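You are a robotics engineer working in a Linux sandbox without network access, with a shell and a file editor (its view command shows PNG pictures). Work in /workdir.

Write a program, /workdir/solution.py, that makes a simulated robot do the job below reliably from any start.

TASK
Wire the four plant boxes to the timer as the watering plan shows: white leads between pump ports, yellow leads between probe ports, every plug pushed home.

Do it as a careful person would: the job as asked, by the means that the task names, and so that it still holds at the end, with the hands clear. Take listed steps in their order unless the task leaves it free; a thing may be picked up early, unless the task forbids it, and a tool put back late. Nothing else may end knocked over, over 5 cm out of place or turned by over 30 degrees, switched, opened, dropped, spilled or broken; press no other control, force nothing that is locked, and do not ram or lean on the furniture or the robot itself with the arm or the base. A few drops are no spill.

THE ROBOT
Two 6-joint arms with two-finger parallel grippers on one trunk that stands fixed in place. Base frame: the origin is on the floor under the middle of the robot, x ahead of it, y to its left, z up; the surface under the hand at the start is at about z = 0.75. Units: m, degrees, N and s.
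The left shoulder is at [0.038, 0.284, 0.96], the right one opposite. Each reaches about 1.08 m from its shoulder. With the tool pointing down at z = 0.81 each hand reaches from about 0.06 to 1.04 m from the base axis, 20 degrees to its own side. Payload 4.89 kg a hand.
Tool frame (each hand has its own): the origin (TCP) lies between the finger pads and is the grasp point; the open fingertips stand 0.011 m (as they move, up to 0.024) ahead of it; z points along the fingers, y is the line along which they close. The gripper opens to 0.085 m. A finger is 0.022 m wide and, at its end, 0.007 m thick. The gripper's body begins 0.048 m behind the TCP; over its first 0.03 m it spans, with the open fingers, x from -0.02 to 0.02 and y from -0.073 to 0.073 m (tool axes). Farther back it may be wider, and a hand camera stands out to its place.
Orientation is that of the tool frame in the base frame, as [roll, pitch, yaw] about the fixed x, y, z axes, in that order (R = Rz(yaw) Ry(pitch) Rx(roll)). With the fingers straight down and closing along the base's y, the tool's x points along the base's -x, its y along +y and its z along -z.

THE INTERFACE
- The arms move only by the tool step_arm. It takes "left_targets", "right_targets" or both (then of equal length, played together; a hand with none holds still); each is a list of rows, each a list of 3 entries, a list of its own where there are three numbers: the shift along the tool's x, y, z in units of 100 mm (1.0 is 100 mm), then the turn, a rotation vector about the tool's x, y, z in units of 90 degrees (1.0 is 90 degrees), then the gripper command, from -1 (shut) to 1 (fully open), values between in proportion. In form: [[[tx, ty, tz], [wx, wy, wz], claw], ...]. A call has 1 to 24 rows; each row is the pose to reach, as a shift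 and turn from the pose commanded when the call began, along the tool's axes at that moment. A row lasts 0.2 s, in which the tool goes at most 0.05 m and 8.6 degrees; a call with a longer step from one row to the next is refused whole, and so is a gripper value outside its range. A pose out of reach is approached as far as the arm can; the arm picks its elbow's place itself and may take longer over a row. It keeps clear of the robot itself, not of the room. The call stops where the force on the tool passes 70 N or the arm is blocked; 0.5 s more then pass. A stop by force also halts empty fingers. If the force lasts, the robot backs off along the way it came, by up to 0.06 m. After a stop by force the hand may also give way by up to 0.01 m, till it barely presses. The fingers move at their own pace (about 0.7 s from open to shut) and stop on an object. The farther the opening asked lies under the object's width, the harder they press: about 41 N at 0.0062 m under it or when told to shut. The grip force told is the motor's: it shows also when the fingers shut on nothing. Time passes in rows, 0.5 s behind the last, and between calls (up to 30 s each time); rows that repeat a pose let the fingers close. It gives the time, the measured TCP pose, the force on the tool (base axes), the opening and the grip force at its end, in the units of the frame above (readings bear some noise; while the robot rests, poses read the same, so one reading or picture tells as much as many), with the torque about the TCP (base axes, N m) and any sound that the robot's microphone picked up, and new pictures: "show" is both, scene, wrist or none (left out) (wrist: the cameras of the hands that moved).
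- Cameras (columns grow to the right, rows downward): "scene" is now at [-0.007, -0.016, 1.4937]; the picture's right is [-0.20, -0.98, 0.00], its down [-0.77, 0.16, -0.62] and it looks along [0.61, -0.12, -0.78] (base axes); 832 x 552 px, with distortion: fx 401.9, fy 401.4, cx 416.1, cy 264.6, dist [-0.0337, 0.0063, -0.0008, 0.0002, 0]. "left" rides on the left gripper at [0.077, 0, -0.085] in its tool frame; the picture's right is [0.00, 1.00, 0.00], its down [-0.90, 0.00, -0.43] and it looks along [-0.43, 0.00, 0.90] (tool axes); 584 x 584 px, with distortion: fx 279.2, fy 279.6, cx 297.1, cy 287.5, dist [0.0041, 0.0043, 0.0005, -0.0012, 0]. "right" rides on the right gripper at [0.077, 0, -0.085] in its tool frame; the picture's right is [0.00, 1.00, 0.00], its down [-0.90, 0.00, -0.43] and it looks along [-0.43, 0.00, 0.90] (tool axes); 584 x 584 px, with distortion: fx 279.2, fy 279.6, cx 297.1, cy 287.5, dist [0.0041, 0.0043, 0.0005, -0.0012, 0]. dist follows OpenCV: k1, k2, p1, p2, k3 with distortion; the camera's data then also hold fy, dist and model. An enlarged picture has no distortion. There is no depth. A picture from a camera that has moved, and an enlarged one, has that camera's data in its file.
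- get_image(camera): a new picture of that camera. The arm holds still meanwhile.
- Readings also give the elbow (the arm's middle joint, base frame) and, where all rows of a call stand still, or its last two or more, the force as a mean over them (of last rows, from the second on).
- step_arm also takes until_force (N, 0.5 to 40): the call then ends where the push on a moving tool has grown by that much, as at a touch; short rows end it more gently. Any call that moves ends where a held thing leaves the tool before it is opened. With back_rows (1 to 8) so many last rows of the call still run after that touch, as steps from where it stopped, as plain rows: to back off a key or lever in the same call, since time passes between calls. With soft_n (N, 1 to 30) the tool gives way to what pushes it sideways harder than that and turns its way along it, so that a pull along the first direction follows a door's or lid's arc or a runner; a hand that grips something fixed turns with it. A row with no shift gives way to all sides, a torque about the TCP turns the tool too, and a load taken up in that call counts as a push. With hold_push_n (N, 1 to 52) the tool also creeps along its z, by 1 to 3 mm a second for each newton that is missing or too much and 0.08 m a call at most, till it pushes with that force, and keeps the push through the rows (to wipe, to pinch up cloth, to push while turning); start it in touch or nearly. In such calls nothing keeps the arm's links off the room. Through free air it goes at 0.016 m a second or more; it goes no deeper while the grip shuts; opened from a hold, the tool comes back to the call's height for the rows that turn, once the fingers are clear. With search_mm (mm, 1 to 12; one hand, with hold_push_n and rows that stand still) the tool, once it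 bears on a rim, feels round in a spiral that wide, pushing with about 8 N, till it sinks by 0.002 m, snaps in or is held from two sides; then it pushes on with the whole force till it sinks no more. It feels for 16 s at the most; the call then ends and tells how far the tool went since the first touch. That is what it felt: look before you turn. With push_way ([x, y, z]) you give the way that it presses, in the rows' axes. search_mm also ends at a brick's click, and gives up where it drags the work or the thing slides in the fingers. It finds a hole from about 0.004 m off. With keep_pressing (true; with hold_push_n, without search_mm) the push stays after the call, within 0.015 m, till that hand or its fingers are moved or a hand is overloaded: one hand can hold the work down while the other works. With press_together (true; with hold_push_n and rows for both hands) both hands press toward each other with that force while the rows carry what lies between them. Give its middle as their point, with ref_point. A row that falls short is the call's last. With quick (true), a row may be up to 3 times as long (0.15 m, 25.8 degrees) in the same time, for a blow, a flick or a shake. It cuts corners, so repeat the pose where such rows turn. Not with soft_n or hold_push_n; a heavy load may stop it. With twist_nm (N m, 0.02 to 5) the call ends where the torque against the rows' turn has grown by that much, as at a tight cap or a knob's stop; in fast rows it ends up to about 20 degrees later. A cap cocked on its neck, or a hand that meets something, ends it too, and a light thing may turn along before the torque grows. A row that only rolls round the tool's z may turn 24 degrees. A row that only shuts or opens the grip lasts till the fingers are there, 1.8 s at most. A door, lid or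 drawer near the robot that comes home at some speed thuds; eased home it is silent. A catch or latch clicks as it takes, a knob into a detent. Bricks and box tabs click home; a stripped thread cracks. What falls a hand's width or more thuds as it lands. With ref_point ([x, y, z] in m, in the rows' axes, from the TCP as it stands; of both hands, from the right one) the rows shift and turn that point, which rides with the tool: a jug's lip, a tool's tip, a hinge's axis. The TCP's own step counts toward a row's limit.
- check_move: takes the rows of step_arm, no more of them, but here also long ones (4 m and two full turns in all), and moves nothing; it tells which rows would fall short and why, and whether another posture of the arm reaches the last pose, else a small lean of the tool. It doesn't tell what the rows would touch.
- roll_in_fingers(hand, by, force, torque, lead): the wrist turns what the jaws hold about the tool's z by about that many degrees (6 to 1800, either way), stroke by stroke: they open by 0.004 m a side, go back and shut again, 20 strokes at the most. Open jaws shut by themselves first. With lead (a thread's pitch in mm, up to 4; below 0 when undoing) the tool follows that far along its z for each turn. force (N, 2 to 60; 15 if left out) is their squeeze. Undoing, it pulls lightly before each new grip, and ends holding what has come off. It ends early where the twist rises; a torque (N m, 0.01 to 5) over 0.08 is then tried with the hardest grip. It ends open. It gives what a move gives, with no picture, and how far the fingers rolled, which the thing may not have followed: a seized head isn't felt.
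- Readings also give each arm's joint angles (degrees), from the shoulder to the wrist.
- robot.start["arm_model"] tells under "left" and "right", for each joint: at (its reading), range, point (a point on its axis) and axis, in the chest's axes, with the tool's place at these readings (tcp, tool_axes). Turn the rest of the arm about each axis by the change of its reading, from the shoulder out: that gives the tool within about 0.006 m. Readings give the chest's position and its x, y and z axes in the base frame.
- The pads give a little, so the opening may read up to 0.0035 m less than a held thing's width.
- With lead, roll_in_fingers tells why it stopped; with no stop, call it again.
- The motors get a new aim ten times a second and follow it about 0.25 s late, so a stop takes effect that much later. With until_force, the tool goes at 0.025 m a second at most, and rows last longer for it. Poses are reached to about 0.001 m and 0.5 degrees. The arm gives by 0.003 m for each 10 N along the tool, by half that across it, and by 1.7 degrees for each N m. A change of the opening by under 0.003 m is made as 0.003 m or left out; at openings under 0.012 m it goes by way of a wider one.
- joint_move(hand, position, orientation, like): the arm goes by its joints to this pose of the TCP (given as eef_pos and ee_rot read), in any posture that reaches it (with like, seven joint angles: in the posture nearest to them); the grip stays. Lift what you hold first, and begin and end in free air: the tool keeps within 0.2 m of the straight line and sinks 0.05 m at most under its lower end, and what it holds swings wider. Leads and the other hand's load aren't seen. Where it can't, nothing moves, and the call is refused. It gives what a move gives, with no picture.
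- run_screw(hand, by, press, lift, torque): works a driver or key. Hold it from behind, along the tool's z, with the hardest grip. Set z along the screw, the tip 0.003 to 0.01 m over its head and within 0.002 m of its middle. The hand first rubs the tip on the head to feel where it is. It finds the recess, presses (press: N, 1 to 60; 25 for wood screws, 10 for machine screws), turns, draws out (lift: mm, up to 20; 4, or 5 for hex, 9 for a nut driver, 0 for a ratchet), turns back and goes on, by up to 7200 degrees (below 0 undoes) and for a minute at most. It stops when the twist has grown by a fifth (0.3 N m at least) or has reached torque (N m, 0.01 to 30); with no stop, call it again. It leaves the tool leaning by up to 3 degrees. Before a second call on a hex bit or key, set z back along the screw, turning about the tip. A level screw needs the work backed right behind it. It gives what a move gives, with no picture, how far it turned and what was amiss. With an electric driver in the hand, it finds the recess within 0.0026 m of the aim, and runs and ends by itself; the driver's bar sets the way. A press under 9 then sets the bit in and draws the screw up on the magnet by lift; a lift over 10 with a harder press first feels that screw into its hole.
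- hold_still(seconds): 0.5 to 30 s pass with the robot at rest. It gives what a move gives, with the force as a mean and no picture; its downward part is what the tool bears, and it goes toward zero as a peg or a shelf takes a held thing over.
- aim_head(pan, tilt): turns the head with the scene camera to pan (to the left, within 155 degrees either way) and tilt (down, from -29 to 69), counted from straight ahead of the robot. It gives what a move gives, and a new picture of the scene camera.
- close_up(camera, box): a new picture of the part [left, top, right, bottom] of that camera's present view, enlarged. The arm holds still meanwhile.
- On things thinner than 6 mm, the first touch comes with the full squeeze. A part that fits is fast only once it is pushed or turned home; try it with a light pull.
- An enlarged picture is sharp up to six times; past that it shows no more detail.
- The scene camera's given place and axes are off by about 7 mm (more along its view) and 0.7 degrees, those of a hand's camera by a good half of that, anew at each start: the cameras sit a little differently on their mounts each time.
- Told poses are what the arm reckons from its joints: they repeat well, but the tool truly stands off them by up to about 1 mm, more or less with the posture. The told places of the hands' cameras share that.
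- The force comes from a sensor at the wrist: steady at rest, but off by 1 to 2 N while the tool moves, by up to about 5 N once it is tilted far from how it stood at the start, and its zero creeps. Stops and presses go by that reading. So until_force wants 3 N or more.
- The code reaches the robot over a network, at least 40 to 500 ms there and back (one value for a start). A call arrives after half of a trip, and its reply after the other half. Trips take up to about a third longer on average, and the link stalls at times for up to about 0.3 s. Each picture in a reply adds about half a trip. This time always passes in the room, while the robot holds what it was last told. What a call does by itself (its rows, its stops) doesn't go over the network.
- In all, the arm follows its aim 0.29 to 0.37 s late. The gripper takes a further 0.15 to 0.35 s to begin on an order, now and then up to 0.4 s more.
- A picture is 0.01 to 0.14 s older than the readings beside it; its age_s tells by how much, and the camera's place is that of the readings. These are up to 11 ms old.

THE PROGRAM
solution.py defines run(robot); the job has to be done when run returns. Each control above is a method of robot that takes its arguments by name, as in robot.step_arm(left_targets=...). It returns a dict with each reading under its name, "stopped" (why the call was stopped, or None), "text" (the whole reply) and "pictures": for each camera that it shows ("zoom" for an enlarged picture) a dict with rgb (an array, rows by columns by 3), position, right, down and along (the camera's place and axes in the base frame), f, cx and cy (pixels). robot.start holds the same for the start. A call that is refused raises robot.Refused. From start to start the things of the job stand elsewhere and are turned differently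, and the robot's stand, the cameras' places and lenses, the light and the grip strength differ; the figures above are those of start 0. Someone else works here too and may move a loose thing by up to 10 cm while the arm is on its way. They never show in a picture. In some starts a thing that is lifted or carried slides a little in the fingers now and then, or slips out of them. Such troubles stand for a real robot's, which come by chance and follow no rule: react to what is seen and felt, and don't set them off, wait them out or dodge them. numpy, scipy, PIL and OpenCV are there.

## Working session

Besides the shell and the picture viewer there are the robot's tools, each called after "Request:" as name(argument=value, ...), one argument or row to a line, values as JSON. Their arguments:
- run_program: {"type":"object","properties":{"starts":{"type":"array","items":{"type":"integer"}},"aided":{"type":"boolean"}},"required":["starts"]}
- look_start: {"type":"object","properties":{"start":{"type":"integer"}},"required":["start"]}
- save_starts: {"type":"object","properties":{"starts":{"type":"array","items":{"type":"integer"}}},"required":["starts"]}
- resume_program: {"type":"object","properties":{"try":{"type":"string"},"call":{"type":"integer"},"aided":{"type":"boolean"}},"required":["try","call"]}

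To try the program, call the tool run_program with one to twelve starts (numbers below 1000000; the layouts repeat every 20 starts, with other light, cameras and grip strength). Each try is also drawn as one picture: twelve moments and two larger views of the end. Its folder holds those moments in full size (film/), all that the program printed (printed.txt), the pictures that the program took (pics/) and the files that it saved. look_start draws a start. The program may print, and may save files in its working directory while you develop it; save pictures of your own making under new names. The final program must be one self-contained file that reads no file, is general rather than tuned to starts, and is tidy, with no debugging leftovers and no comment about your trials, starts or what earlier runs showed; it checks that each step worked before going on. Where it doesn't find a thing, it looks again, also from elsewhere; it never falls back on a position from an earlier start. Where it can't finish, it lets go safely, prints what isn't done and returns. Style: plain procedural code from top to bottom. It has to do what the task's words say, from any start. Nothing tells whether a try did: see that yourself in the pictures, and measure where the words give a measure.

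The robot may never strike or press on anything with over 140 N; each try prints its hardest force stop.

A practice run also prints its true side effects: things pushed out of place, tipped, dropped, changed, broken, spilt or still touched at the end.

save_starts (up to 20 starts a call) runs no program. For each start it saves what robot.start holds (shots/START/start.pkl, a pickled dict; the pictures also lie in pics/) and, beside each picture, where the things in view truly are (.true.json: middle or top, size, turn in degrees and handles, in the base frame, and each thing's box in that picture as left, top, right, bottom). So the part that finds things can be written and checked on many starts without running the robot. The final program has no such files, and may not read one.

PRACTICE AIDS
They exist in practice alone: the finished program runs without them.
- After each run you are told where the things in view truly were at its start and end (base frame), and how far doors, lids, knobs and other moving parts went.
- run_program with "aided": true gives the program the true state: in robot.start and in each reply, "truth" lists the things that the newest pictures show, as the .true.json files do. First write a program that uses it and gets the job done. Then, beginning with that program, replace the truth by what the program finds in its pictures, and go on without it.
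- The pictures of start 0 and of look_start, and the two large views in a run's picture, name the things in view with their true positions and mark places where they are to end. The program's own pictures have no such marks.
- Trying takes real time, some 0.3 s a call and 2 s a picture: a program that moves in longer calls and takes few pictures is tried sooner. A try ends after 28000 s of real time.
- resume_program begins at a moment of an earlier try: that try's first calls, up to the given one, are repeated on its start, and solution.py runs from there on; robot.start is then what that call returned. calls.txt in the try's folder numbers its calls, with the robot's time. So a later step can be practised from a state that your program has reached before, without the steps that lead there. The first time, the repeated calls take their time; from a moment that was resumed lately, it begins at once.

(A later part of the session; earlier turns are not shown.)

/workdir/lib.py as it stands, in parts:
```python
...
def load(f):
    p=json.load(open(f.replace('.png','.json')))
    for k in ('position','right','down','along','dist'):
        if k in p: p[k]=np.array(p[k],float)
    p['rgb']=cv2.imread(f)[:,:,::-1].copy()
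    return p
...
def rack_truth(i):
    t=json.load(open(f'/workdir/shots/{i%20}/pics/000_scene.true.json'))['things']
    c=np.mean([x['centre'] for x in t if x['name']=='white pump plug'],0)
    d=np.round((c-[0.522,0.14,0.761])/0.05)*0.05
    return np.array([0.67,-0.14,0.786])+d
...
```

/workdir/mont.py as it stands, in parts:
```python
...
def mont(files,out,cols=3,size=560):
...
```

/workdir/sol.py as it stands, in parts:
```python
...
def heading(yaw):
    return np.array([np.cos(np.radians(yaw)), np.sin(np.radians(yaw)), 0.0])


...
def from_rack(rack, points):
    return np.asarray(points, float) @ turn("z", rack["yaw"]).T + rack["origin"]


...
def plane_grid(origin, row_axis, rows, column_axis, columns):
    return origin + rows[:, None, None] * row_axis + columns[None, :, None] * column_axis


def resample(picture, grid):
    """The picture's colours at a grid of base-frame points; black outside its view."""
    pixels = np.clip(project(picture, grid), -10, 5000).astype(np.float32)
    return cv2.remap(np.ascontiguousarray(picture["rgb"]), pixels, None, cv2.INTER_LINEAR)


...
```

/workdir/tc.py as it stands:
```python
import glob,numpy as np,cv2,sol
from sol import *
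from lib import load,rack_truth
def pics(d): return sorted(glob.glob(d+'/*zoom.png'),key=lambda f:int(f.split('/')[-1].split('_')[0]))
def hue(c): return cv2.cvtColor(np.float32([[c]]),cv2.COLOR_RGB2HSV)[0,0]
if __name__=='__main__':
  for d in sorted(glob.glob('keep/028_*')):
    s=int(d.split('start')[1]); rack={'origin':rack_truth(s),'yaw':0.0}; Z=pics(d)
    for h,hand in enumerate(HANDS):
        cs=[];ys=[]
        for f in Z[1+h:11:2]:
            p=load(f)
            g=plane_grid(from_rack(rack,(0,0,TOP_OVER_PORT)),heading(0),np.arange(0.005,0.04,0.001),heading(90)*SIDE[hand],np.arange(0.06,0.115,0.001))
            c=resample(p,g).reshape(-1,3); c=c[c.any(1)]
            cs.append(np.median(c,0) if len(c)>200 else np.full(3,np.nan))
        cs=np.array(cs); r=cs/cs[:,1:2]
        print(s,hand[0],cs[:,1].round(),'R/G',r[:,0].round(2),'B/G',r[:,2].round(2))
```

```bash
cd /workdir && cat src/30_rack.py src/80_handle.py
```

```text
# ---------------------------------------------------------------- seeing the rack and the plan

def colour_masks(rgb):
    hue, saturation, value = cv2.split(cv2.cvtColor(rgb, cv2.COLOR_RGB2HSV))
    return {name: (hue >= low) & (hue <= high) & (value > 35)
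            & (saturation > (125 if name == "LILY" else 75))
            for name, (low, high) in BOX_HUES.items()}


def find_rack(picture):
    """The rack's rough pose and the order of its boxes, from the row of four colours."""
    cell = 0.004
    xs, ys = np.arange(0.4, 1.1, cell), np.arange(-0.75, 0.75, cell)
    best_score, best = 0.15, None
    for yaw in np.arange(-20.0, 21.0, 2.0):
        grid = plane_grid((DESK_Z + PORT_OVER_DESK) * UP, heading(yaw), xs, heading(yaw + 90), ys)
        masks = colour_masks(resample(picture, grid))
        cover = np.array([cv2.GaussianBlur(cv2.blur(mask.astype(np.float32), (16, 32)), (0, 0), 2)
                          for mask in masks.values()])
        slots = np.array([np.roll(cover, -int(round(y / cell)), axis=2) for y in BOX_Y])
        score = (slots.max(axis=0).prod(axis=0) * slots.max(axis=1).prod(axis=0)) ** (1 / 8)
        row, column = np.unravel_index(score.argmax(), score.shape)
        if score[row, column] > best_score:
            order = linear_sum_assignment(-slots[:, :, row, column])[1]
            best_score = score[row, column]
            best = {"origin": grid[row, column] - 0.04 * heading(yaw), "yaw": yaw,
                    "boxes": [list(masks)[k] for k in order]}
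    return best


def digit_glyphs(picture, rack):
    """For each box, small images of the digits that end the two cells of its row in the plan."""
    cell = 0.0007
    axes = turn("z", rack["yaw"]) @ turn("y", PLAN_LEAN)
    grid = plane_grid(from_rack(rack, PLAN_FOOT), axes[:, 2], np.arange(0.26, -0.03, -cell),
                      axes[:, 1], np.arange(0.25, -0.25, -cell))
    sheet = resample(picture, grid)
    labels = {}
    for name, mask in colour_masks(sheet).items():
        outlines = cv2.findContours(mask.astype(np.uint8), cv2.RETR_EXTERNAL, cv2.CHAIN_APPROX_SIMPLE)[0]
        outline = max(outlines, key=cv2.contourArea, default=None)
        if outline is None or cv2.contourArea(outline) * cell ** 2 < 0.002:
            return None
        labels[name] = cv2.moments(cv2.convexHull(outline))
    slope = np.median([m["mu11"] / (m["mu20"] - m["mu02"]) for m in labels.values()])
    grey = cv2.cvtColor(sheet, cv2.COLOR_RGB2GRAY).astype(np.float32)
    ink = 1 - grey / (cv2.morphologyEx(grey, cv2.MORPH_CLOSE, np.ones((15, 15))) + 1e-3)
    _, _, stats, centres = cv2.connectedComponentsWithStats((ink > 0.45).astype(np.uint8))
    is_letter = (abs(stats[:, 3] * cell - 0.015) < 0.005) & (stats[:, 4] > 0.25 * stats[:, 2] * stats[:, 3]) \
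        & (stats[:, 2] * cell > 0.004)
    glyphs = {}
    for name, m in labels.items():
        dx, dy = ((centres - [m["m10"] / m["m00"], m["m01"] / m["m00"]]) * cell).T
        for kind, (near, far) in PLAN_CELLS.items():
            letters = np.flatnonzero(is_letter & (dx > near) & (dx < far) & (abs(dy - slope * dx) < 0.017))
            if len(letters) < 2:
                return None
            left, top, width, height = stats[letters[dx[letters].argmax()], :4]
            glyphs[name, kind] = cv2.resize(ink[top:top + height, left:left + width], (7, 10),
                                            interpolation=cv2.INTER_AREA)
    return glyphs


def read_plan(picture, rack):
    """The timer port's number for each (box, kind of lead), or None if the plan isn't legible."""
    glyphs = digit_glyphs(picture, rack)
    if glyphs is None:
        return None
    shapes = np.array([[[".+#".index(mark) for mark in part] for part in line.split()]
                       for line in DIGITS]).transpose(1, 0, 2)
    plan = {}
    for kind in KINDS:
        likeness = np.array([[np.corrcoef(glyphs[name, kind].ravel(), shape.ravel())[0, 1]
                              for shape in shapes] for name in BOX_HUES])
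        rows, digits = linear_sum_assignment(-np.nan_to_num(likeness))
        if not likeness[rows, digits].min() > 0.6:
            return None
        plan.update({(name, kind): int(digit) + 1 for name, digit in zip(BOX_HUES, digits)})
    return plan


def dark_discs(picture, rack, ys, zs):
    """Hole-like spots on the rack's face within the given ranges: (kind, y, z) for each."""
    cell = 0.0004
    grid = plane_grid(rack["origin"], UP, np.arange(*zs, cell), heading(rack["yaw"] + 90), np.arange(*ys, cell))
    face = resample(picture, grid).max(axis=2).astype(np.float32)
    discs = []
    for kind, radius in HOLE_RADIUS.items():
        half = int((radius + 0.002) / cell)
        distance = np.hypot(*np.mgrid[-half:half + 1, -half:half + 1])
        pattern = np.clip((distance - radius / cell) / 2 + 0.5, 0, 1).astype(np.float32)
        match = cv2.matchTemplate(face, pattern, cv2.TM_CCOEFF_NORMED)
        match[cv2.matchTemplate(face, pattern, cv2.TM_CCOEFF) < pattern.size] = 0
        peaks = (match > 0.72) & (match == cv2.dilate(match, np.ones((9, 9))))
        for row, column in np.argwhere(peaks[1:-1, 1:-1]) + 1:
            fine = [0.5 * (a - c) / (a - 2 * b + c - 1e-9)
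                    for a, b, c in (match[row - 1:row + 2, column], match[row, column - 1:column + 2])]
            discs.append((kind, ys[0] + (column + half + fine[1]) * cell, zs[0] + (row + half + fine[0]) * cell))
    return discs


def match_ports(picture, rack, middle, doubt):
    """Ports seen within doubt of where the rack's pose puts them: their y and their pixels."""
    discs = dark_discs(picture, rack, (middle - 0.16, middle + 0.16), (-doubt - 0.007, doubt + 0.007))
    spots = np.array([complex(y, z) for _, y, z in discs])
    model = np.array([y for _, y in PORTS])
    alike = np.array([[disc[0] == kind for disc in discs] for kind, _ in PORTS], bool)
    pairs = np.argwhere(alike & (abs(spots - model[:, None]) < doubt))
    best_score, best = 0.0, None
    for port_a, spot_a in pairs:
        for port_b, spot_b in pairs[model[pairs[:, 0]] > model[port_a]]:
            scale = (spots[spot_b] - spots[spot_a]) / (model[port_b] - model[port_a])
            if abs(scale - 1) < 5 * doubt:
                expected = spots[spot_a] + scale * (model - model[port_a])
                miss = np.where(alike, abs(spots - expected[:, None]), 1.0)
                score = np.exp(-(miss.min(axis=1) / 0.002) ** 2).sum()
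                if score > best_score:
                    best_score, best = score, miss
    if best_score < 2.3:
        return None
    seen = best.min(axis=1) < 0.0025
    found = spots[best.argmin(axis=1)[seen]]
    return model[seen], project(picture, from_rack(rack, np.c_[0 * found.real, found.real, found.imag]))


def remount(picture, mount):
    """The picture with its camera shifted and turned by mount, along the camera's own axes."""
    axes = np.c_[picture["right"], picture["down"], picture["along"]]
    right, down, along = (axes @ Rotation.from_rotvec(mount[3:]).as_matrix()).T
    return dict(picture, position=picture["position"] + axes @ mount[:3], right=right, down=down, along=along)


def fit_rack(sightings, rough):
    """The rack's pose and the camera's mount error that best explain the sighted ports."""
    spread = np.array([0.03, 0.03, 0.004, 3.0] + [0.004] * 3 + [0.007] * 3)

    def unpack(values):
        values = values * spread
        return dict(rough, origin=rough["origin"] + values[:3], yaw=rough["yaw"] + values[3]), values[4:]

    def misses(values):
        rack, mount = unpack(values)
        parts = []
        for picture, ys, pixels in sightings:
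            points = from_rack(rack, np.outer(ys, [0, 1, 0]))
            metres = np.linalg.norm(points - picture["position"], axis=1) / picture["f"]
            parts.append(((project(remount(picture, mount), points) - pixels) * metres[:, None]).ravel())
        return np.concatenate(parts)

    fit = least_squares(lambda values: np.r_[misses(values) / 0.0005, values], np.zeros(10), loss="soft_l1")
    return *unpack(fit.x), np.sqrt(np.mean(misses(fit.x) ** 2))



# ---------------------------------------------------------------- handling a plug
# While a hand holds a plug, offset is the middle of the plug's body in the tool's frame.

def pose_holding(point, angles, offset):
    """The pose that brings what lies at offset in the tool's frame to that point."""
    return np.r_[point - tool_axes(*angles) @ offset, angles]


def grasp_pose(bot, hand, plug):
    return pose_holding(plug[:3], (wrist_yaw(bot, hand, plug, plug[3]), np.clip(plug[4], -25, 25), 0.0), IN_FINGERS)


def near_rack(bot, point, yaw):
    """Whether the gripper, down at the desk over that point, would touch the rack or its plugs."""
    rack = bot["rack"]["left"]
    x, y, _ = to_rack(rack, point)
    sideways = abs(np.sin(np.radians(yaw - rack["yaw"])))
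    if any(abs(y - port) < 0.026 for port in bot["seated"]) and x > -0.05 - 0.01 * sideways:
        return True
    return abs(y) < 0.31 and x > -0.022 - 0.035 * sideways


def locate_plug(bot, hand, kind, plug):
    """Measure a plug from both sides and from close by. Gives it and the side views, or None if it's gone."""
    over = raised(grasp_pose(bot, hand, plug), CLEAR_Z)
    across = heading(plug[3] + 90) * np.copysign(1, (bot["aim"][hand] - over)[:3] @ heading(plug[3] + 90))
    views = []
    for way in (across, -across):
        places = [over[:3] + aside * way for aside in (0.08, 0.06, 0.04)]
        place = next((place for place in places if stretch(bot, hand, place) < REACH), over[:3])
        if not travel(bot, hand, [np.r_[place, wrist_yaw(bot, hand, place, over[3]), over[4:]]]):
            return None
        views.append(view_of(bot, hand, plug, 0.12, 0.0004))
    known = np.array([other[:2] for lead in bot["leads"][kind] for other in lead["plugs"]])
    close = [found for found, _ in find_plugs(views[0], kind) if abs(wrap(found[3] - plug[3])) < 30
             and np.linalg.norm(found[:2] - plug[:2]) < min(0.025, *np.linalg.norm(found[:2] - known, axis=1) + 0.001)]
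    if not close:
        return None
    plug, match = plug_in_space(views, kind, close[0])
    pose = grasp_pose(bot, hand, plug)
    if match < 0.3 or not move(bot, {hand: [raised(pose, CARRY_Z)]}):
        return None
    creep(bot, hand, [shifted(pose, 0.035 * UP)])
    plug, match = plug_in_space(views + [view_of(bot, hand, plug, 0.08, 0.0003)], kind, plug)
    return (plug, views) if match > 0.3 else None


def take_plug(bot, hand, plug, views):
    """Grip the plug under the hand, first rolling it clear of what lies beside it. Gives its offset or None."""
    pose = grasp_pose(bot, hand, plug)
    _, left, forward = tool_axes(*pose[3:]).T
    roll = min(np.arange(-0.012, 0.0121, 0.002), key=lambda shift: 2000 * abs(shift)
               + clutter_beside(views, pose[:3] + IN_FINGERS[2] * forward, plug[3], shift, 2 * PLUG_RADIUS))
    beside = shifted(pose, np.clip(roll, -0.002, 0.002) * left)
    heights = (0.018, 0.012, 0.009, 0.006) + ((0.003, 0.0) if abs(roll) < 0.003 else ())
    met = not creep(bot, hand, [shifted(beside, -height * forward) for height in heights], 5)
    if abs(roll) > 0.003:
        pose = shifted(pose, roll * left)
        lift = -((pose - measured(bot, hand))[:3] @ forward + 0.001 * met) * forward
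        beyond = shifted(pose, lift + np.copysign(0.002, roll) * left)
        down = [shifted(pose, part * lift) for part in (1, 1, 0.5, 0)]
        creep(bot, hand, [shifted(beside, lift), beyond, beyond] + down)
    for _ in range(2):
        here = measured(bot, hand)
        overlap = FINGERTIP - (plug[:3] - here[:3]) @ forward
        if overlap < 0.0005:
            return None
        if abs(set_grip(bot, hand, 0.0) - 2 * PLUG_RADIUS) < 0.0013:
            here = measured(bot, hand)
            return tool_axes(*here[3:]).T @ (plug[:3] - here[:3]) * [1, 0, 1]
        set_grip(bot, hand, OPEN_GAP)
        if overlap < 0.0025:
            return None
        move(bot, {hand: [shifted(here, (0.0015 - overlap) * forward)]})
    return None


def holds_plug(bot, hand):
    return abs(finger_gap(bot, hand) - 2 * PLUG_RADIUS) < 0.002


def lift_lead(bot, hand, mate, spot):
    """Raise the held plug till its mate hangs free, and take that over the spot. True if nothing tugged."""
    rack, start = bot["rack"][hand], bot["aim"][hand]
    x, y, _ = to_rack(rack, (start[:3] + mate[:3]) / 2)
    middle = from_rack(rack, (np.clip(x, OPEN_X, -0.14), y, 0.0))
    middle += (arm_base(bot, hand) - middle) * max(1 - LIFT_REACH / stretch(bot, hand, middle), 0.0)
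    path = [raised(start, CARRY_Z), raised(np.r_[middle, wrist_yaw(bot, hand, middle, start[3]), 0, 0], LIFT_Z - 0.14)]
    for point in (middle, spot):
        yaw = arm_heading(bot, hand, point)
        path.append(raised(np.r_[point + 0.025 * heading(yaw), yaw, 30, 0], LIFT_Z))
    return creep(bot, hand, path)


def carry_to_port(bot, hand, offset, y):
    """Bring the held plug over the other cords and in front of the port at y, keeping its cord off the rack."""
    rack, start = bot["rack"][hand], bot["aim"][hand]
    x_from, y_from, _ = to_rack(rack, start[:3])
    end = raised(pose_holding(from_rack(rack, (-0.105, y, 0.0)), (rack["yaw"], 0, 0), offset), CARRY_Z)
    bow = np.r_[from_rack(rack, (min(x_from, -0.15) / 2 - 0.075, 0.3 * y_from + 0.7 * y, 0.0)),
                0.4 * start[3] + 0.6 * end[3], 0, 0]
    return creep(bot, hand, [raised(start, CARRY_Z), raised(bow, CARRY_Z), end]) and holds_plug(bot, hand)


def hold_rack(bot, hand, beside):
    """Press the rack down on the desk, a hand's width beside that point. True if the hand bears on it."""
    rack = bot["rack"][hand]
    y = to_rack(rack, beside)[1]
    place = min((place for place in HOLD_Y if (place - y) * SIDE[hand] > 0.133), key=lambda place: abs(place - y))
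    angles = (rack["yaw"] - 30 * SIDE[hand], 20, 0)
    pose = pose_holding(from_rack(rack, (0.017, place, TOP_OVER_PORT)), angles, np.array([0.011, 0, FINGERTIP]))
    bot["gap"][hand] = 0.0
    if not move(bot, {hand: [raised(pose, CLEAR_Z)]}) or not feel_down(bot, hand, pose, 0.004, 0.006):
        return False
    return move(bot, {hand: [bot["aim"][hand]] * 4}, hold_push_n=HOLD_FORCE, keep_pressing=True,
                push_way=(-UP @ tool_axes(*angles)).tolist())


def release_rack(bot, hand):
    move(bot, {hand: [raised(bot["aim"][hand], CLEAR_Z + 0.03)]})
    bot["gap"][hand] = OPEN_GAP


def press(bot, hand, kind, offset, force, **options):
    """Press the held plug toward the rack; gives how far it stays short of home."""
    tip = (offset - [PLUG_FRONT + PIN_LENGTH[kind], 0, 0]).tolist()
    pose, inward = bot["aim"][hand], heading(bot["rack"][hand]["yaw"])
    if "search_mm" not in options:
        # A plug that is loaded sideways binds in its port, so the hand gives way.
        felt = np.clip(bot["reply"][hand + "_ft_force"], -8, 8)
        pose = shifted(pose, 0.0002 * (felt - felt @ inward * inward))
    move(bot, {hand: [pose] * 5}, hold_push_n=force, push_way=[-1, 0, 0], ref_point=tip, **options)
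    here = measured(bot, hand)
    return -PLUG_FRONT - to_rack(bot["rack"][hand], here[:3] + tool_axes(*here[3:]) @ offset)[0]


def grip_neck(bot, hand, offset):
    """Grip a plug whose pin is in a port anew, behind its shoulder, where it can't slide. Gives its offset."""
    for back in (0.023, 0.007):
        set_grip(bot, hand, 2 * PLUG_RADIUS + 0.004)
        move(bot, {hand: [shifted(bot["aim"][hand], -back * heading(bot["rack"][hand]["yaw"]))]})
        offset = offset - [back, 0, 0]
        if set_grip(bot, hand, 0.0) < 2 * PLUG_RADIUS - 0.002:
            break
    return offset


def press_held(bot, hand, kind, offset):
    """Press harder and harder till the plug snaps, while the other hand holds the rack; then ease off."""
    other = OTHER[hand]
    held = hold_rack(bot, other, measured(bot, hand)[:3])
    for force in (25, 25, 32, 32, 39, 39, 46, 52) if held else (22,):
        if force > 25 and holds_plug(bot, hand):
            press(bot, hand, kind, offset, 2)
            offset = grip_neck(bot, hand, offset)
        if press(bot, hand, kind, offset, force) < -0.012 or "snap" in bot["sounds"]:
            break
    short = press(bot, hand, kind, offset, 2)
    release_rack(bot, other)
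    return short


def push_home(bot, hand, kind, offset, y):
    """Feel the held plug into the port at y and press till it snaps. True if the port holds it."""
    rack = bot["rack"][hand]
    inward = heading(rack["yaw"])
    home = pose_holding(seated_plug(rack, y)[:3], (rack["yaw"], 0, 0), offset)
    ready = shifted(home, -(PIN_LENGTH[kind] + 0.005) * inward)
    bot["sounds"], bot["doubt"], entered = "", True, False
    if creep(bot, hand, [shifted(ready, 0.044 * UP - 0.004 * inward), ready], 2 * TUG) and holds_plug(bot, hand):
        # The rack stands loose and gives way most easily at its ends, so a harder push needs the other hand.
        short = press(bot, hand, kind, offset, 25 - 48 * abs(y), search_mm=5)
        entered = holds_plug(bot, hand) and (abs(short) < 0.006 or "sank" in str(bot["reply"]["stopped"]))
        if entered and "snap" not in bot["sounds"]:
            short = press_held(bot, hand, kind, offset)
        if "snap" in bot["sounds"]:
            bot["doubt"] = abs(short) > 0.005
            return True
    came_out = creep(bot, hand, [shifted(measured(bot, hand), -(PIN_LENGTH[kind] + 0.015) * inward)], 2 * TUG)
    return entered and not came_out


def let_go(bot, hand):
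    for _ in range(2):
        if set_grip(bot, hand, OPEN_GAP) > OPEN_GAP - 0.004:
            break


def lay_down(bot, hand, offset, spot, tether):
    """Lay the held plug on that spot, or as near as its cord allows, with the cord toward tether. Gives the plug."""
    away = spot - tether[:3]
    yaw = wrist_yaw(bot, hand, spot, np.clip(np.degrees(np.arctan2(away[1], away[0])), -100, 100))
    pose = pose_holding(spot, (yaw, 0, 0), offset)
    creep(bot, hand, [raised(bot["aim"][hand], CARRY_Z), raised(pose, CARRY_Z)])
    feel_down(bot, hand, shifted(bot["aim"][hand], (pose[2] - bot["aim"][hand][2]) * UP), 0.01, 0.007)
    here = measured(bot, hand)
    return np.r_[here[:3] + tool_axes(*here[3:]) @ offset, here[3], 0.0]


def take_by_cord(bot, hand, kind, plug):
    """Grip the cord close behind a plug that can't be gripped where it lies. Gives the plug's offset or None."""
    view = unveiled(overview(bot, to_rack(bot["rack"][hand], plug[:3])[1], -0.12), kind)
    view["foreign"] = cv2.dilate(view[OTHER[kind]], np.ones((19, 19)))
    course = follow_cord(view, kind, plug, [], 0.13)[0]
    crossed = likeness_at(view, "foreign", course)
    best_cost, best = np.inf, None
    for k in range(1, len(course) - 8):
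        way = course[k - 1] - course[k + 1]
        yaw = wrist_yaw(bot, hand, course[k], np.degrees(np.arctan2(way[1], way[0])))
        cost = clutter_beside([view], course[k], yaw, 0.0, 0.006) + 150 * crossed[k] + 10 * k
        if cost < best_cost and likeness_at(view, kind, course[k - 1:k + 2]).min() > 0.4 \
                and not near_rack(bot, course[k], yaw) and stretch(bot, hand, course[k]) < REACH:
            best_cost, best = cost, (course[k], (yaw, 0, 0))
    if best is None:
        return None
    pose = pose_holding(*best, FINGERTIP * UP)
    bot["gap"][hand] = 0.014
    travel(bot, hand, [raised(pose, CLEAR_Z)])
    feel_down(bot, hand, pose, 0.01, 0.008)
    move(bot, {hand: [shifted(bot["aim"][hand], -0.001 * UP)]})
    if 0.001 < set_grip(bot, hand, 0.0) < 0.009:
        return np.array([-np.linalg.norm(best[0] - plug[:3]), 0.0, FINGERTIP])
    return None


def grip_at_port(bot, hand, y, gap):
    """Shut the hand on the plug that stands off the port at y by gap. True if it holds it."""
    rack = bot["rack"][hand]
    pose = shifted(grasp_pose(bot, hand, seated_plug(rack, y)), -gap * heading(rack["yaw"]))
    bot["sounds"] = ""
    if travel(bot, hand, [raised(pose, CLEAR_Z)]) and creep(bot, hand, [pose], 5):
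        set_grip(bot, hand, 0.0)
    return holds_plug(bot, hand)


def unplug(bot, hand, y):
    """Pull the plug out of the port at y, while the other hand holds the rack. Gives its offset or None."""
    other, outward = OTHER[hand], -heading(bot["rack"][hand]["yaw"])
    if grip_at_port(bot, hand, y, 0.0) and hold_rack(bot, other, bot["aim"][hand][:3]):
        move(bot, {hand: [shifted(bot["aim"][hand], 0.003 * k * outward) for k in range(1, 11)]})
    release_rack(bot, other)
    move(bot, {other: [park_pose(bot, other)]})
    if "pop" not in bot["sounds"]:
        return None
    bot["seated"].discard(y)
    return IN_FINGERS
```

```bash
cd /workdir && cat dev.py lib.py build.sh ed.py mont.py pv.py; ls runs | tail -15; ls runs/028_start100 runs/028_start99; ls runs/028_start99/pics | wc -l; python tc.py
```

```text
# ======== DEV
import time as _t, pickle as _pk
np.set_printoptions(precision=4,suppress=True,linewidth=200)
_B={'n':0}
def _fmt(v):
    if isinstance(v,dict): return '{..}' if ('robot' in v or 'grid' in v) else '{'+','.join(f'{k}:{_fmt(x)}' for k,x in v.items())+'}'
    if isinstance(v,(list,tuple)): return '('+', '.join(_fmt(x) for x in v)+')'
    if isinstance(v,np.ndarray): return '['+' '.join('%.4f'%x if abs(x)<1.2 else '%.1f'%x for x in v.ravel())+']'
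    if isinstance(v,(float,np.floating)): return '%.4f'%v
    return str(v)
def _wrap(name,pre=False):
    f=globals()[name]
    def g(bot,*a,**k):
        _B['bot']=bot
        if pre: print(f"{bot['reply']['time']:.0f} c{_B.get('c',0)} >{name}",_fmt(a))
        r=f(bot,*a,**k)
        print(f"{bot['reply']['time']:.0f} c{_B.get('c',0)}  {name}",_fmt(a) if name in('sight_port','shift_rack','press_again','draw_out') else a[0] if a and isinstance(a[0],str) else '','->',_fmt(r) if name!='study_plan' else _fmt(r[0])+str(r[1] and list(r[1].values())))
        if name=='calibrate': print(_fmt(bot['rack']),_fmt(bot['mount']))
        if name in('survey','first_survey'):
            print('     leads',[(l['port'] and round(l['port'],3),[(*(to_rack(bot['rack']['left'],p[:3])[:2]*1000).round().astype(int).tolist(),int(p[3])) for p in l['plugs']]) for l in bot['leads'][a[0]]])
        if name in('plug_in','calibrate'):
            _pk.dump({k:v for k,v in bot.items() if k in('rack','mount','leads','seated','gap','aim')},open(f"state_{_B.get('c',0):03d}.pkl",'wb'))
        return r
    globals()[name]=g
for _n in ['study_plan','calibrate','first_survey','survey','locate_plug','take_plug','carry_to_port','lift_lead','free_spot','hold_rack','unplug','press','sight_port','shift_rack','push_home','lay_down','take_by_cord','grip_neck','withdraw','follow_rack','inspect_ports','press_again']:
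    if _n in globals(): _wrap(_n)
_wrap('plug_in',True)
_move=move
def move(bot,paths,**o):
    ok=_move(bot,paths,**o); r=bot['reply']
    if not ok or o or r.get('heard'):
        h=list(paths)[0]
        print(f"      mv {r['time']} {h}",{k:v for k,v in o.items() if k in('until_force','hold_push_n','search_mm')},_fmt(measured(bot,h)),r[h+'_ft_force'],r[h+'_finger_gap'],r[h+'_gripper_force'],r.get(f'the {h} tool went since the first touch',''),'HEARD '+str(r['heard']) if r.get('heard') else '',(r['stopped'] or '').split('): ')[-1].replace('the force on the tool changed by as much as was asked','touch').split(';')[0][:90])
    return ok
def _draw(view,found,tag):
    im=(np.clip(np.dstack([view['pump']*.8,view['pump']*.8+view['probe']*.8,view['pump']*.8+view['probe']*.8+view['rim']*.4]),0,1)*255).astype(np.uint8)
    P=lambda X:project(view,X).round().astype(np.int32)
    for pl,q in found:
        ax=plug_axis(pl);n=np.cross(ax,[0,0,1]);c=pl[:3]
        cv2.polylines(im,[P(np.array([c+a*ax+b*n for a,b in [(-.013,.006),(.013,.006),(.023,0),(.013,-.006),(-.013,-.006)]]))],True,(0,0,255),1)
        cv2.putText(im,'%d'%(q*100),tuple(int(v) for v in P(c+0.03*ax)+[-8,4]),0,0.4,(0,255,0),1)
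    cv2.imwrite(f"d{_B.get('c',0):03d}_{tag}.jpg",im)
_fp=find_plugs
def find_plugs(view,kind):
    r=_fp(view,kind); _draw(view,r,'ov' if view['cell']>0.0009 else 'ab'); print('     q',[round(float(q),2) for _,q in r]); return r
_vo=view_of
def view_of(bot,hand,plug,size,cell):
    v=_vo(bot,hand,plug,size,cell)
    tr=[t for t in _B.get('truth') or [] if 'plug' in t['name'] and np.linalg.norm(np.array(t['centre'])-plug[:3])<0.015]
    if tr and cell<0.00035: print('     TRUE',tr[0]['centre'],tr[0]['yaw'],tr[0]['tilt'],'vs',_fmt(plug))
    _B.setdefault('log',[]).append(dict(z=_B['z'],c=_B['c'],hand=hand,plug=plug,size=size,cell=cell,mount=bot['mount'][hand],true=tr,pose=measured(bot,hand)))
    _pk.dump(_B['log'],open('views.pkl','wb'))
    return v
class _R:
    def __init__(s,r): s.r=r; s.start=r.start; s.Refused=r.Refused
    def __getattr__(s,n):
        def f(**k):
            _B['c']=_B.get('c',0)+1
            if n=='close_up': _B['z']=_B.get('z',-1)+1
            x=getattr(s.r,n)(**k)
            if x.get('truth'): _B['truth']=x['truth']
            if x.get('time',0)>_B.get('limit',2200): raise TimeoutError
            return x
        return f
_run=run
def run(robot):
    t=_t.time()
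    try: _run(_R(robot))
    except TimeoutError: print('LIMIT')
    b=_B['bot']
    if b['rack']:
        sc=robot.get_image(camera='scene')['pictures']['scene']; px=project(sc,from_rack(b['rack']['scene'],[(x,y,-0.03) for x in(-0.3,0.1) for y in(-0.42,0.42)]))
        px=np.clip(px,0,[831,551]); z=robot.close_up(camera='scene',box=[int(v) for v in np.r_[px.min(0),px.max(0)]])['pictures']['zoom']; cv2.imwrite('final.png',z['rgb'][:,:,::-1])
        print('rack now',_fmt(find_rack(sc)))
    print('real',_t.time()-t); print(' '*3000)
import numpy as np, cv2, pickle, json
def proj(p,P):
    P=np.atleast_2d(np.asarray(P,float))-np.asarray(p['position'])
    x=P@np.asarray(p['right']);y=P@np.asarray(p['down']);z=P@np.asarray(p['along'])
    x=x/z;y=y/z
    k=p.get('dist')
    if k is not None:
        r=x*x+y*y; s=1+k[0]*r+k[1]*r*r+k[4]*r**3
        x,y=x*s+2*k[2]*x*y+k[3]*(r+2*x*x),y*s+k[2]*(r+2*y*y)+2*k[3]*x*y
    return np.stack([p['f']*x+p['cx'],p.get('fy',p['f'])*y+p['cy']],1)
def load(f):
    p=json.load(open(f.replace('.png','.json')))
    for k in ('position','right','down','along','dist'):
        if k in p: p[k]=np.array(p[k],float)
    p['rgb']=cv2.imread(f)[:,:,::-1].copy()
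    return p
def ray(p,uv):
    uv=np.atleast_2d(np.asarray(uv,float))
    K=np.array([[p['f'],0,p['cx']],[0,p.get('fy',p['f']),p['cy']],[0,0,1]])
    n=cv2.undistortPoints(uv[:,None,:],K,np.asarray(p.get('dist',np.zeros(5)),float))[:,0]
    d=n[:,:1]*p['right']+n[:,1:]*p['down']+p['along']
    return d/np.linalg.norm(d,axis=1,keepdims=True)
def tri(obs):
    A=np.zeros((3,3));b=np.zeros(3)
    for p,uv in obs:
        d=ray(p,uv)[0];M=np.eye(3)-np.outer(d,d);A+=M;b+=M@p['position']
    X=np.linalg.solve(A,b)
    return X,[np.linalg.norm(proj(p,X)[0]-uv) for p,uv in obs]
def onplane(p,uv,axis,val):
    d=ray(p,uv);t=(val-p['position'][axis])/d[:,axis]
    return p['position']+d*t[:,None]
np.set_printoptions(precision=4,suppress=True,linewidth=160)
def rack_truth(i):
    t=json.load(open(f'/workdir/shots/{i%20}/pics/000_scene.true.json'))['things']
    c=np.mean([x['centre'] for x in t if x['name']=='white pump plug'],0)
    d=np.round((c-[0.522,0.14,0.761])/0.05)*0.05
    return np.array([0.67,-0.14,0.786])+d
def drawview(sol,view,kind,found,paths=(),scale=1):
    im=(np.clip(np.dstack([view['pump']*.8,view['pump']*.8+view['probe']*.8,view['pump']*.8+view['probe']*.8+view['rim']*.4]),0,1)*255).astype(np.uint8)
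    im=cv2.resize(im,None,fx=scale,fy=scale)
    P=lambda X:((sol.project(view,X)+.5)*scale-.5).round().astype(np.int32)
    for pa in paths: cv2.polylines(im,[P(pa)],False,(255,100,0),1)
    for pl,q in found:
        ax=sol.plug_axis(pl);n=np.cross(ax,[0,0,1]);c=pl[:3]
        cv2.polylines(im,[P(np.array([c+a*ax+b*n for a,b in [(-.013,.006),(.013,.006),(.023,0),(.013,-.006),(-.013,-.006)]]))],True,(0,0,255),1)
        cv2.putText(im,'%d'%(q*100),tuple(int(v) for v in P(c+0.03*ax)+[-8,4]),0,0.4,(0,255,0),1)
    return im
#!/bin/bash
cd /workdir; cat src/[0-9]*.py > sol.py; cat sol.py $@ > solution.py
def sub(f,old,new,cnt=1):
    s=open(f).read(); assert old in s,(f,old); open(f,'w').write(s.replace(old,new))
def between(f,a,b,new):
    s=open(f).read(); i=s.index(a); j=s.index(b,i) if b else len(s); open(f,'w').write(s[:i]+new+s[j:])
L,M,S,H,J='src/40_leads.py','src/60_motion.py','src/70_survey.py','src/80_handle.py','src/90_job.py'
import sys,cv2,numpy as np
def mont(files,out,cols=3,size=560):
    ims=[]
    for f in files:
        im=cv2.imread(f) if isinstance(f,str) else f
        s=size/max(im.shape[:2]); im=cv2.resize(im,None,fx=s,fy=s,interpolation=cv2.INTER_AREA if s<1 else cv2.INTER_CUBIC)
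        if isinstance(f,str): cv2.putText(im,f.split('/')[-1],(3,14),0,0.5,(0,255,0),1)
        ims.append(im)
    H=max(i.shape[0] for i in ims);W=max(i.shape[1] for i in ims)
    rows=(len(ims)+cols-1)//cols
    M=np.zeros((H*rows,W*min(cols,len(ims)),3),np.uint8)
    for k,im in enumerate(ims): M[k//cols*H:k//cols*H+im.shape[0],k%cols*W:k%cols*W+im.shape[1]]=im
    cv2.imwrite(out,M)
if __name__=='__main__': mont(sys.argv[3:],'/workdir/v/a.png',int(sys.argv[1]),int(sys.argv[2]))
# pv.py cols size run:cfrom-cto ... : zoom pictures of these calls
import sys,glob,cv2
from mont import mont
ims=[]
for a in sys.argv[3:]:
    r,c=a.split(':'); c=[int(x) for x in c.split('-')]; R='runs/'+r
    Z=sorted(glob.glob(R+'/pics/*zoom.png'),key=lambda f:int(f.split('/')[-1].split('_')[0]))
    C=[int(l.split()[0]) for l in open(R+'/calls.txt') if 'close_up' in l]
    for z,k in zip(Z,C):
        if c[0]<=k<=c[-1]:
            im=cv2.imread(z); cv2.putText(im,f'{r[4:]} c{k}',(5,40),0,1.3,(0,255,0),2); ims.append(im)
    if len(Z)!=len(C): print('pics',len(Z),'calls',len(C))
mont(ims,'v/a.png',int(sys.argv[1]),int(sys.argv[2]))
025_start9
026_start11
027_start11
028_start100
028_start84
028_start85
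028_start87
028_start88
028_start91
028_start92
028_start94
028_start95
028_start96
028_start98
028_start99
runs/028_start100:
calls.txt
film
film.png
pics
printed.txt
solution.py

runs/028_start99:
calls.txt
film
film.png
pics
printed.txt
solution.py
214
100 l [180.  nan 216. 200. 195.] R/G [1.21  nan 1.17 1.22 1.23] B/G [0.86  nan 0.86 0.86 0.85]
100 r [126. 168. 177.  nan 199.] R/G [1.06 1.07 1.03  nan 1.04] B/G [0.94 0.93 0.88  nan 0.94]
84 l [195.  nan 225. 201. 187.] R/G [1.13  nan 1.12 1.12 1.13] B/G [0.87  nan 0.86 0.87 0.86]
84 r [191. 196. 189.  nan 186.] R/G [1.1  1.09 1.1   nan 1.1 ] B/G [0.9  0.89 0.89  nan 0.9 ]
85 l [195.  nan 218. 203. 177.] R/G [1.08  nan 1.07 1.07 1.08] B/G [0.93  nan 0.92 0.92 0.92]
85 r [196. 195. 202.  nan 202.] R/G [1.06 1.06 1.05  nan 1.06] B/G [0.93 0.92 0.93  nan 0.93]
87 l [252.  nan 253. 254. 254.] R/G [ 1. nan  1.  1.  1.] B/G [ 1. nan  1.  1.  1.]
87 r [185. 208. 205.  nan 202.] R/G [1.06 1.06 1.05  nan 1.06] B/G [0.95 0.94 0.95  nan 0.94]
88 l [206.  nan 229. 212. 187.] R/G [1.09  nan 1.1  1.09 1.1 ] B/G [0.9   nan 0.9  0.91 0.9 ]
88 r [204. 201. 175.  nan 191.] R/G [1.05 1.05 1.04  nan 1.05] B/G [0.93 0.92 0.94  nan 0.92]
91 l [169.  nan 172. 188. 169.] R/G [1.05  nan 1.06 1.05 1.05] B/G [0.93  nan 0.92 0.93 0.93]
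91 r [178. 176. 150.  nan 202.] R/G [1.08 1.08 1.09  nan 1.08] B/G [0.94 0.93 0.94  nan 0.94]
92 l [200.  nan 225. 217. 210.] R/G [1.04  nan 1.03 1.04 1.05] B/G [0.9   nan 0.92 0.91 0.9 ]
92 r [233. 227. 207.  nan 223.] R/G [1.06 1.06 1.06  nan 1.07] B/G [0.91 0.9  0.91  nan 0.91]
94 l [230.  nan 243. 238. 224.] R/G [1.05  nan 1.05 1.04 1.06] B/G [0.94  nan 0.94 0.94 0.93]
94 r [194. 203. 202.  nan 216.] R/G [1.03 1.03 1.03  nan 1.03] B/G [0.97 0.96 0.96  nan 0.96]
95 l [146.  nan 193. 195. 182.] R/G [1.09  nan 1.08 1.09 1.09] B/G [0.96  nan 0.95 0.96 0.95]
95 r [180. 196. 200.  nan 195.] R/G [1.08 1.08 1.08  nan 1.08] B/G [0.96 0.95 0.96  nan 0.95]
96 l [198.  nan 210. 202. 195.] R/G [1.02  nan 1.01 1.01 1.03] B/G [0.94  nan 0.93 0.93 0.92]
96 r [188. 189.  34.  nan 175.] R/G [1.06 1.07 1.18  nan 1.07] B/G [0.9  0.89 0.82  nan 0.9 ]
98 l [200.  nan 223. 222. 195.] R/G [1.06  nan 1.06 1.06 1.07] B/G [0.94  nan 0.93 0.93 0.92]
98 r [215. 197. 195.  nan 192.] R/G [1.08 1.09 1.09  nan 1.09] B/G [0.93 0.91 0.93  nan 0.92]
99 l [167.  nan 190. 171. 167.] R/G [1.03  nan 1.02 1.03 1.04] B/G [0.94  nan 0.94 0.92 0.92]
99 r [ 69. 156.  47.  nan 170.] R/G [0.99 1.05 1.06  nan 1.04] B/G [1.01 0.92 0.91  nan 0.95]
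```

```bash
cd /workdir && ls runs/028_start99/pics | tail -20; ls runs/028_start99/film; tail -25 runs/028_start99/calls.txt | cut -c1-200; python mont.py 2 800 $(ls runs/028_start99/pics/*zoom.png | sort -V | tail -4)
```

```text
362_zoom.json
362_zoom.png
379_zoom.json
379_zoom.png
380_zoom.json
380_zoom.png
382_zoom.json
382_zoom.png
384_zoom.json
384_zoom.png
387_zoom.json
387_zoom.png
397_zoom.json
397_zoom.png
399_zoom.json
399_zoom.png
401_zoom.json
401_zoom.png
403_zoom.json
403_zoom.png
00_0s.png
01_20s.png
02_91s.png
03_115s.png
04_154s.png
05_244s.png
06_309s.png
07_452s.png
08_574s.png
09_722s.png
10_1000s.png
11_1100s.png
332 1037.6 s close_up
333 1037.7 s close_up
334 1040.9 s step_arm
335 1041.0 s close_up
336 1042.7 s step_arm
337 1042.8 s close_up
338 1043.9 s step_arm
339 1046.4 s step_arm
340 1046.5 s close_up
341 1048.9 s step_arm
342 1050.4 s step_arm
343 1066.5 s step_arm
344 1071.8 s step_arm
345 1075.8 s step_arm
346 1077.1 s step_arm
347 1085.7 s step_arm
348 1088.9 s step_arm
349 1088.9 s close_up
350 1090.8 s step_arm
351 1090.9 s close_up
352 1094.3 s step_arm
353 1094.4 s close_up
354 1096.3 s step_arm
355 1096.3 s close_up
356 1099.6 s step_arm
```

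View /workdir/v/a.png

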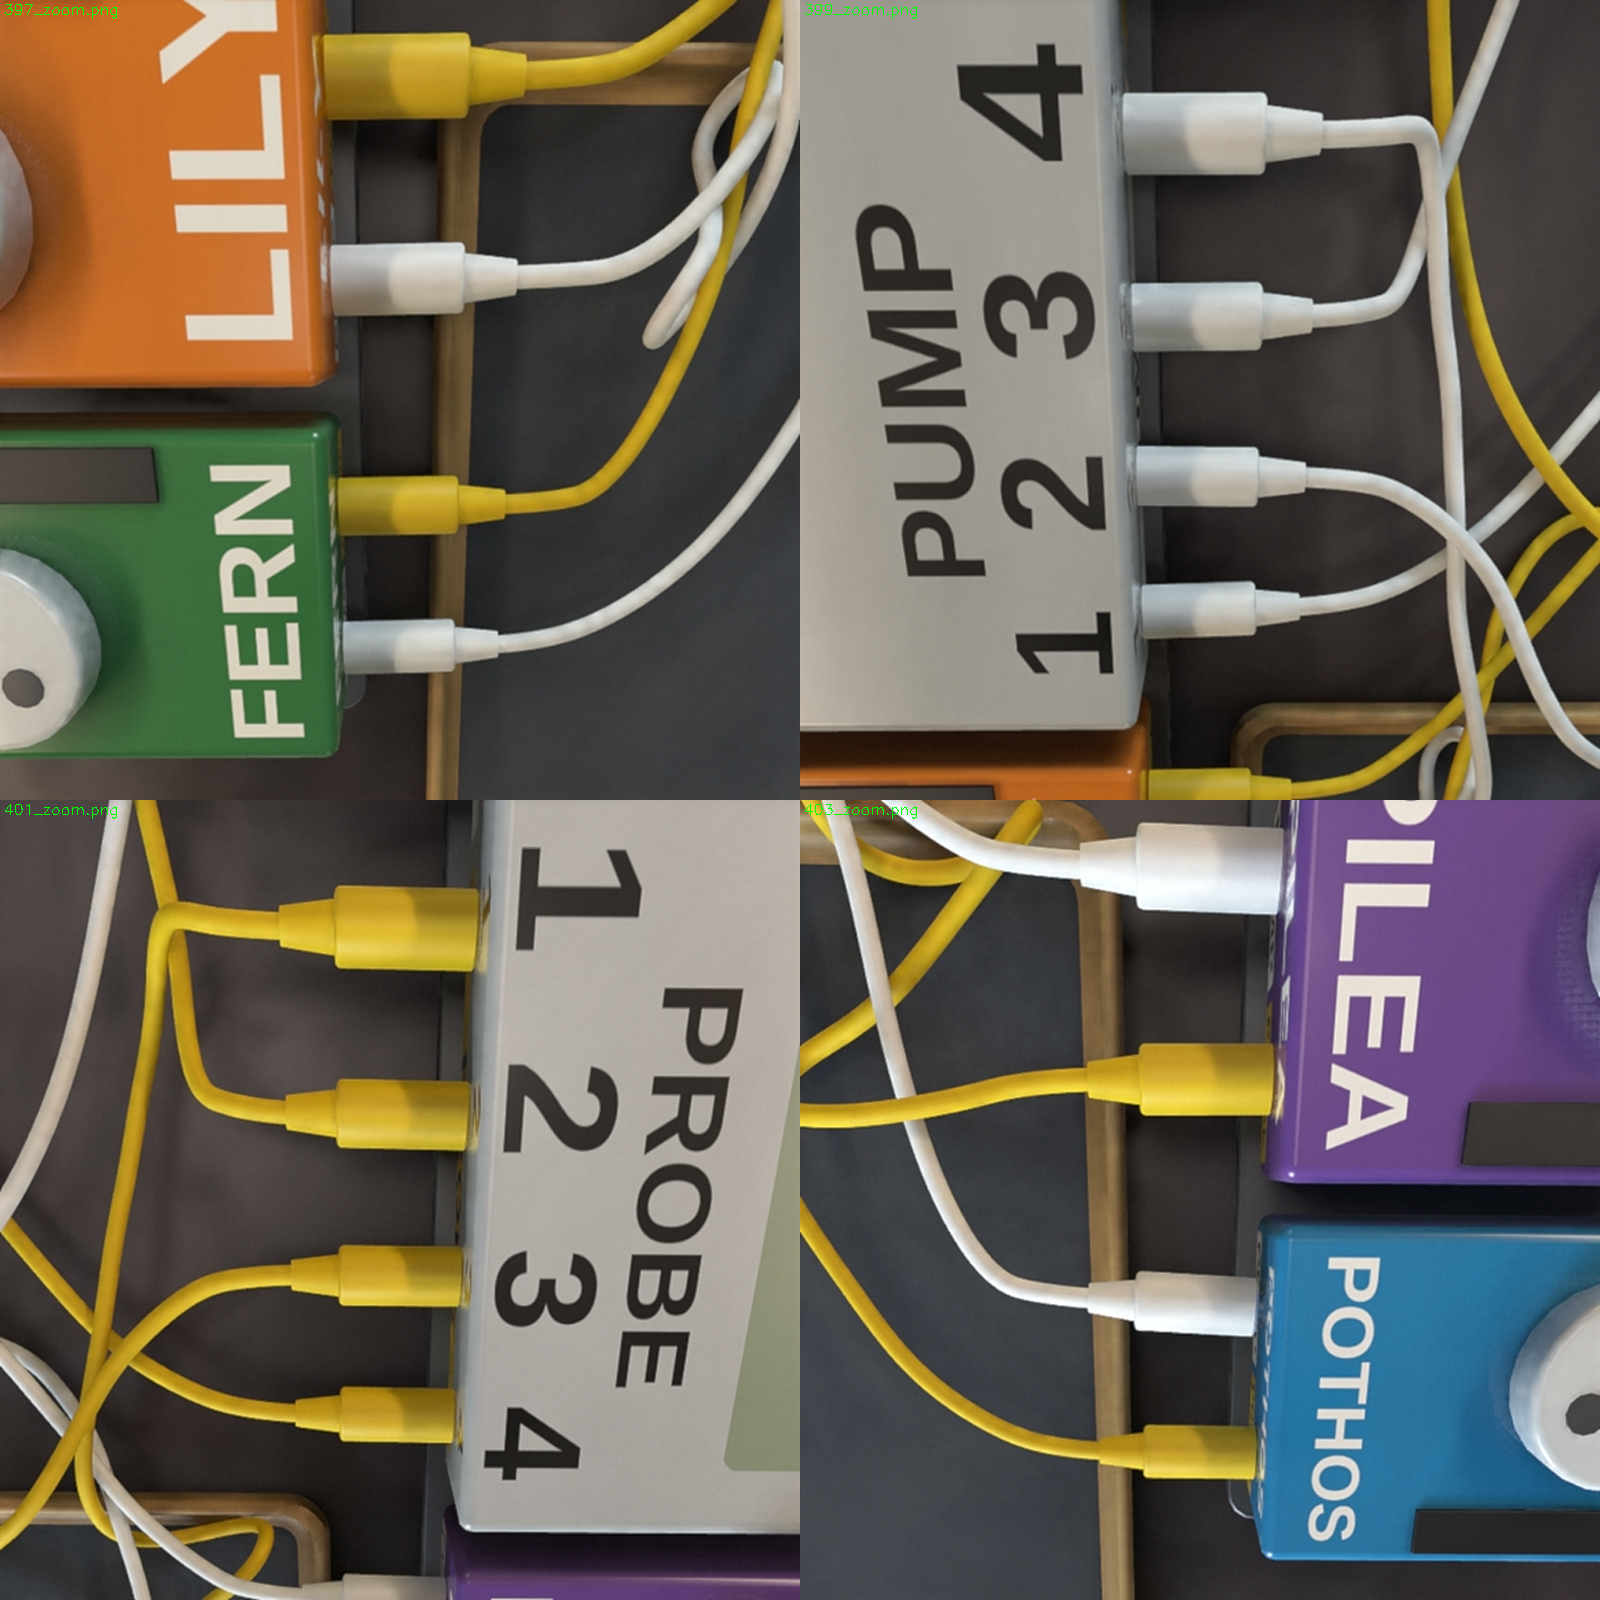

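```bash
cd /workdir && cat > _x.py <<'E'
import glob,cv2,numpy as np
from tc import *
from mont import mont
ims=[]
for s in (99,98,96,95,94,92):
    d=f'runs/028_start{s}/pics'; p=load(pics(d)[-1]); rack={'origin':rack_truth(s),'yaw':0.0}
    for y in (-0.227,-0.152):
        g=plane_grid(from_rack(rack,(0,y,0)),heading(-90),np.arange(-0.015,0.015,0.0001),heading(0),np.arange(-0.045,0.015,0.0001))
        im=resample(p,g)[:,:,::-1].copy(); cv2.putText(im,f'{s} {y}',(5,20),0,0.7,(0,255,0),2); ims.append(im)
mont(ims,'v/a.png',2,600)
E
python _x.py; cat runs/028_start99/printed.txt
```

```text
All eight leads are plugged in as the plan shows.
```

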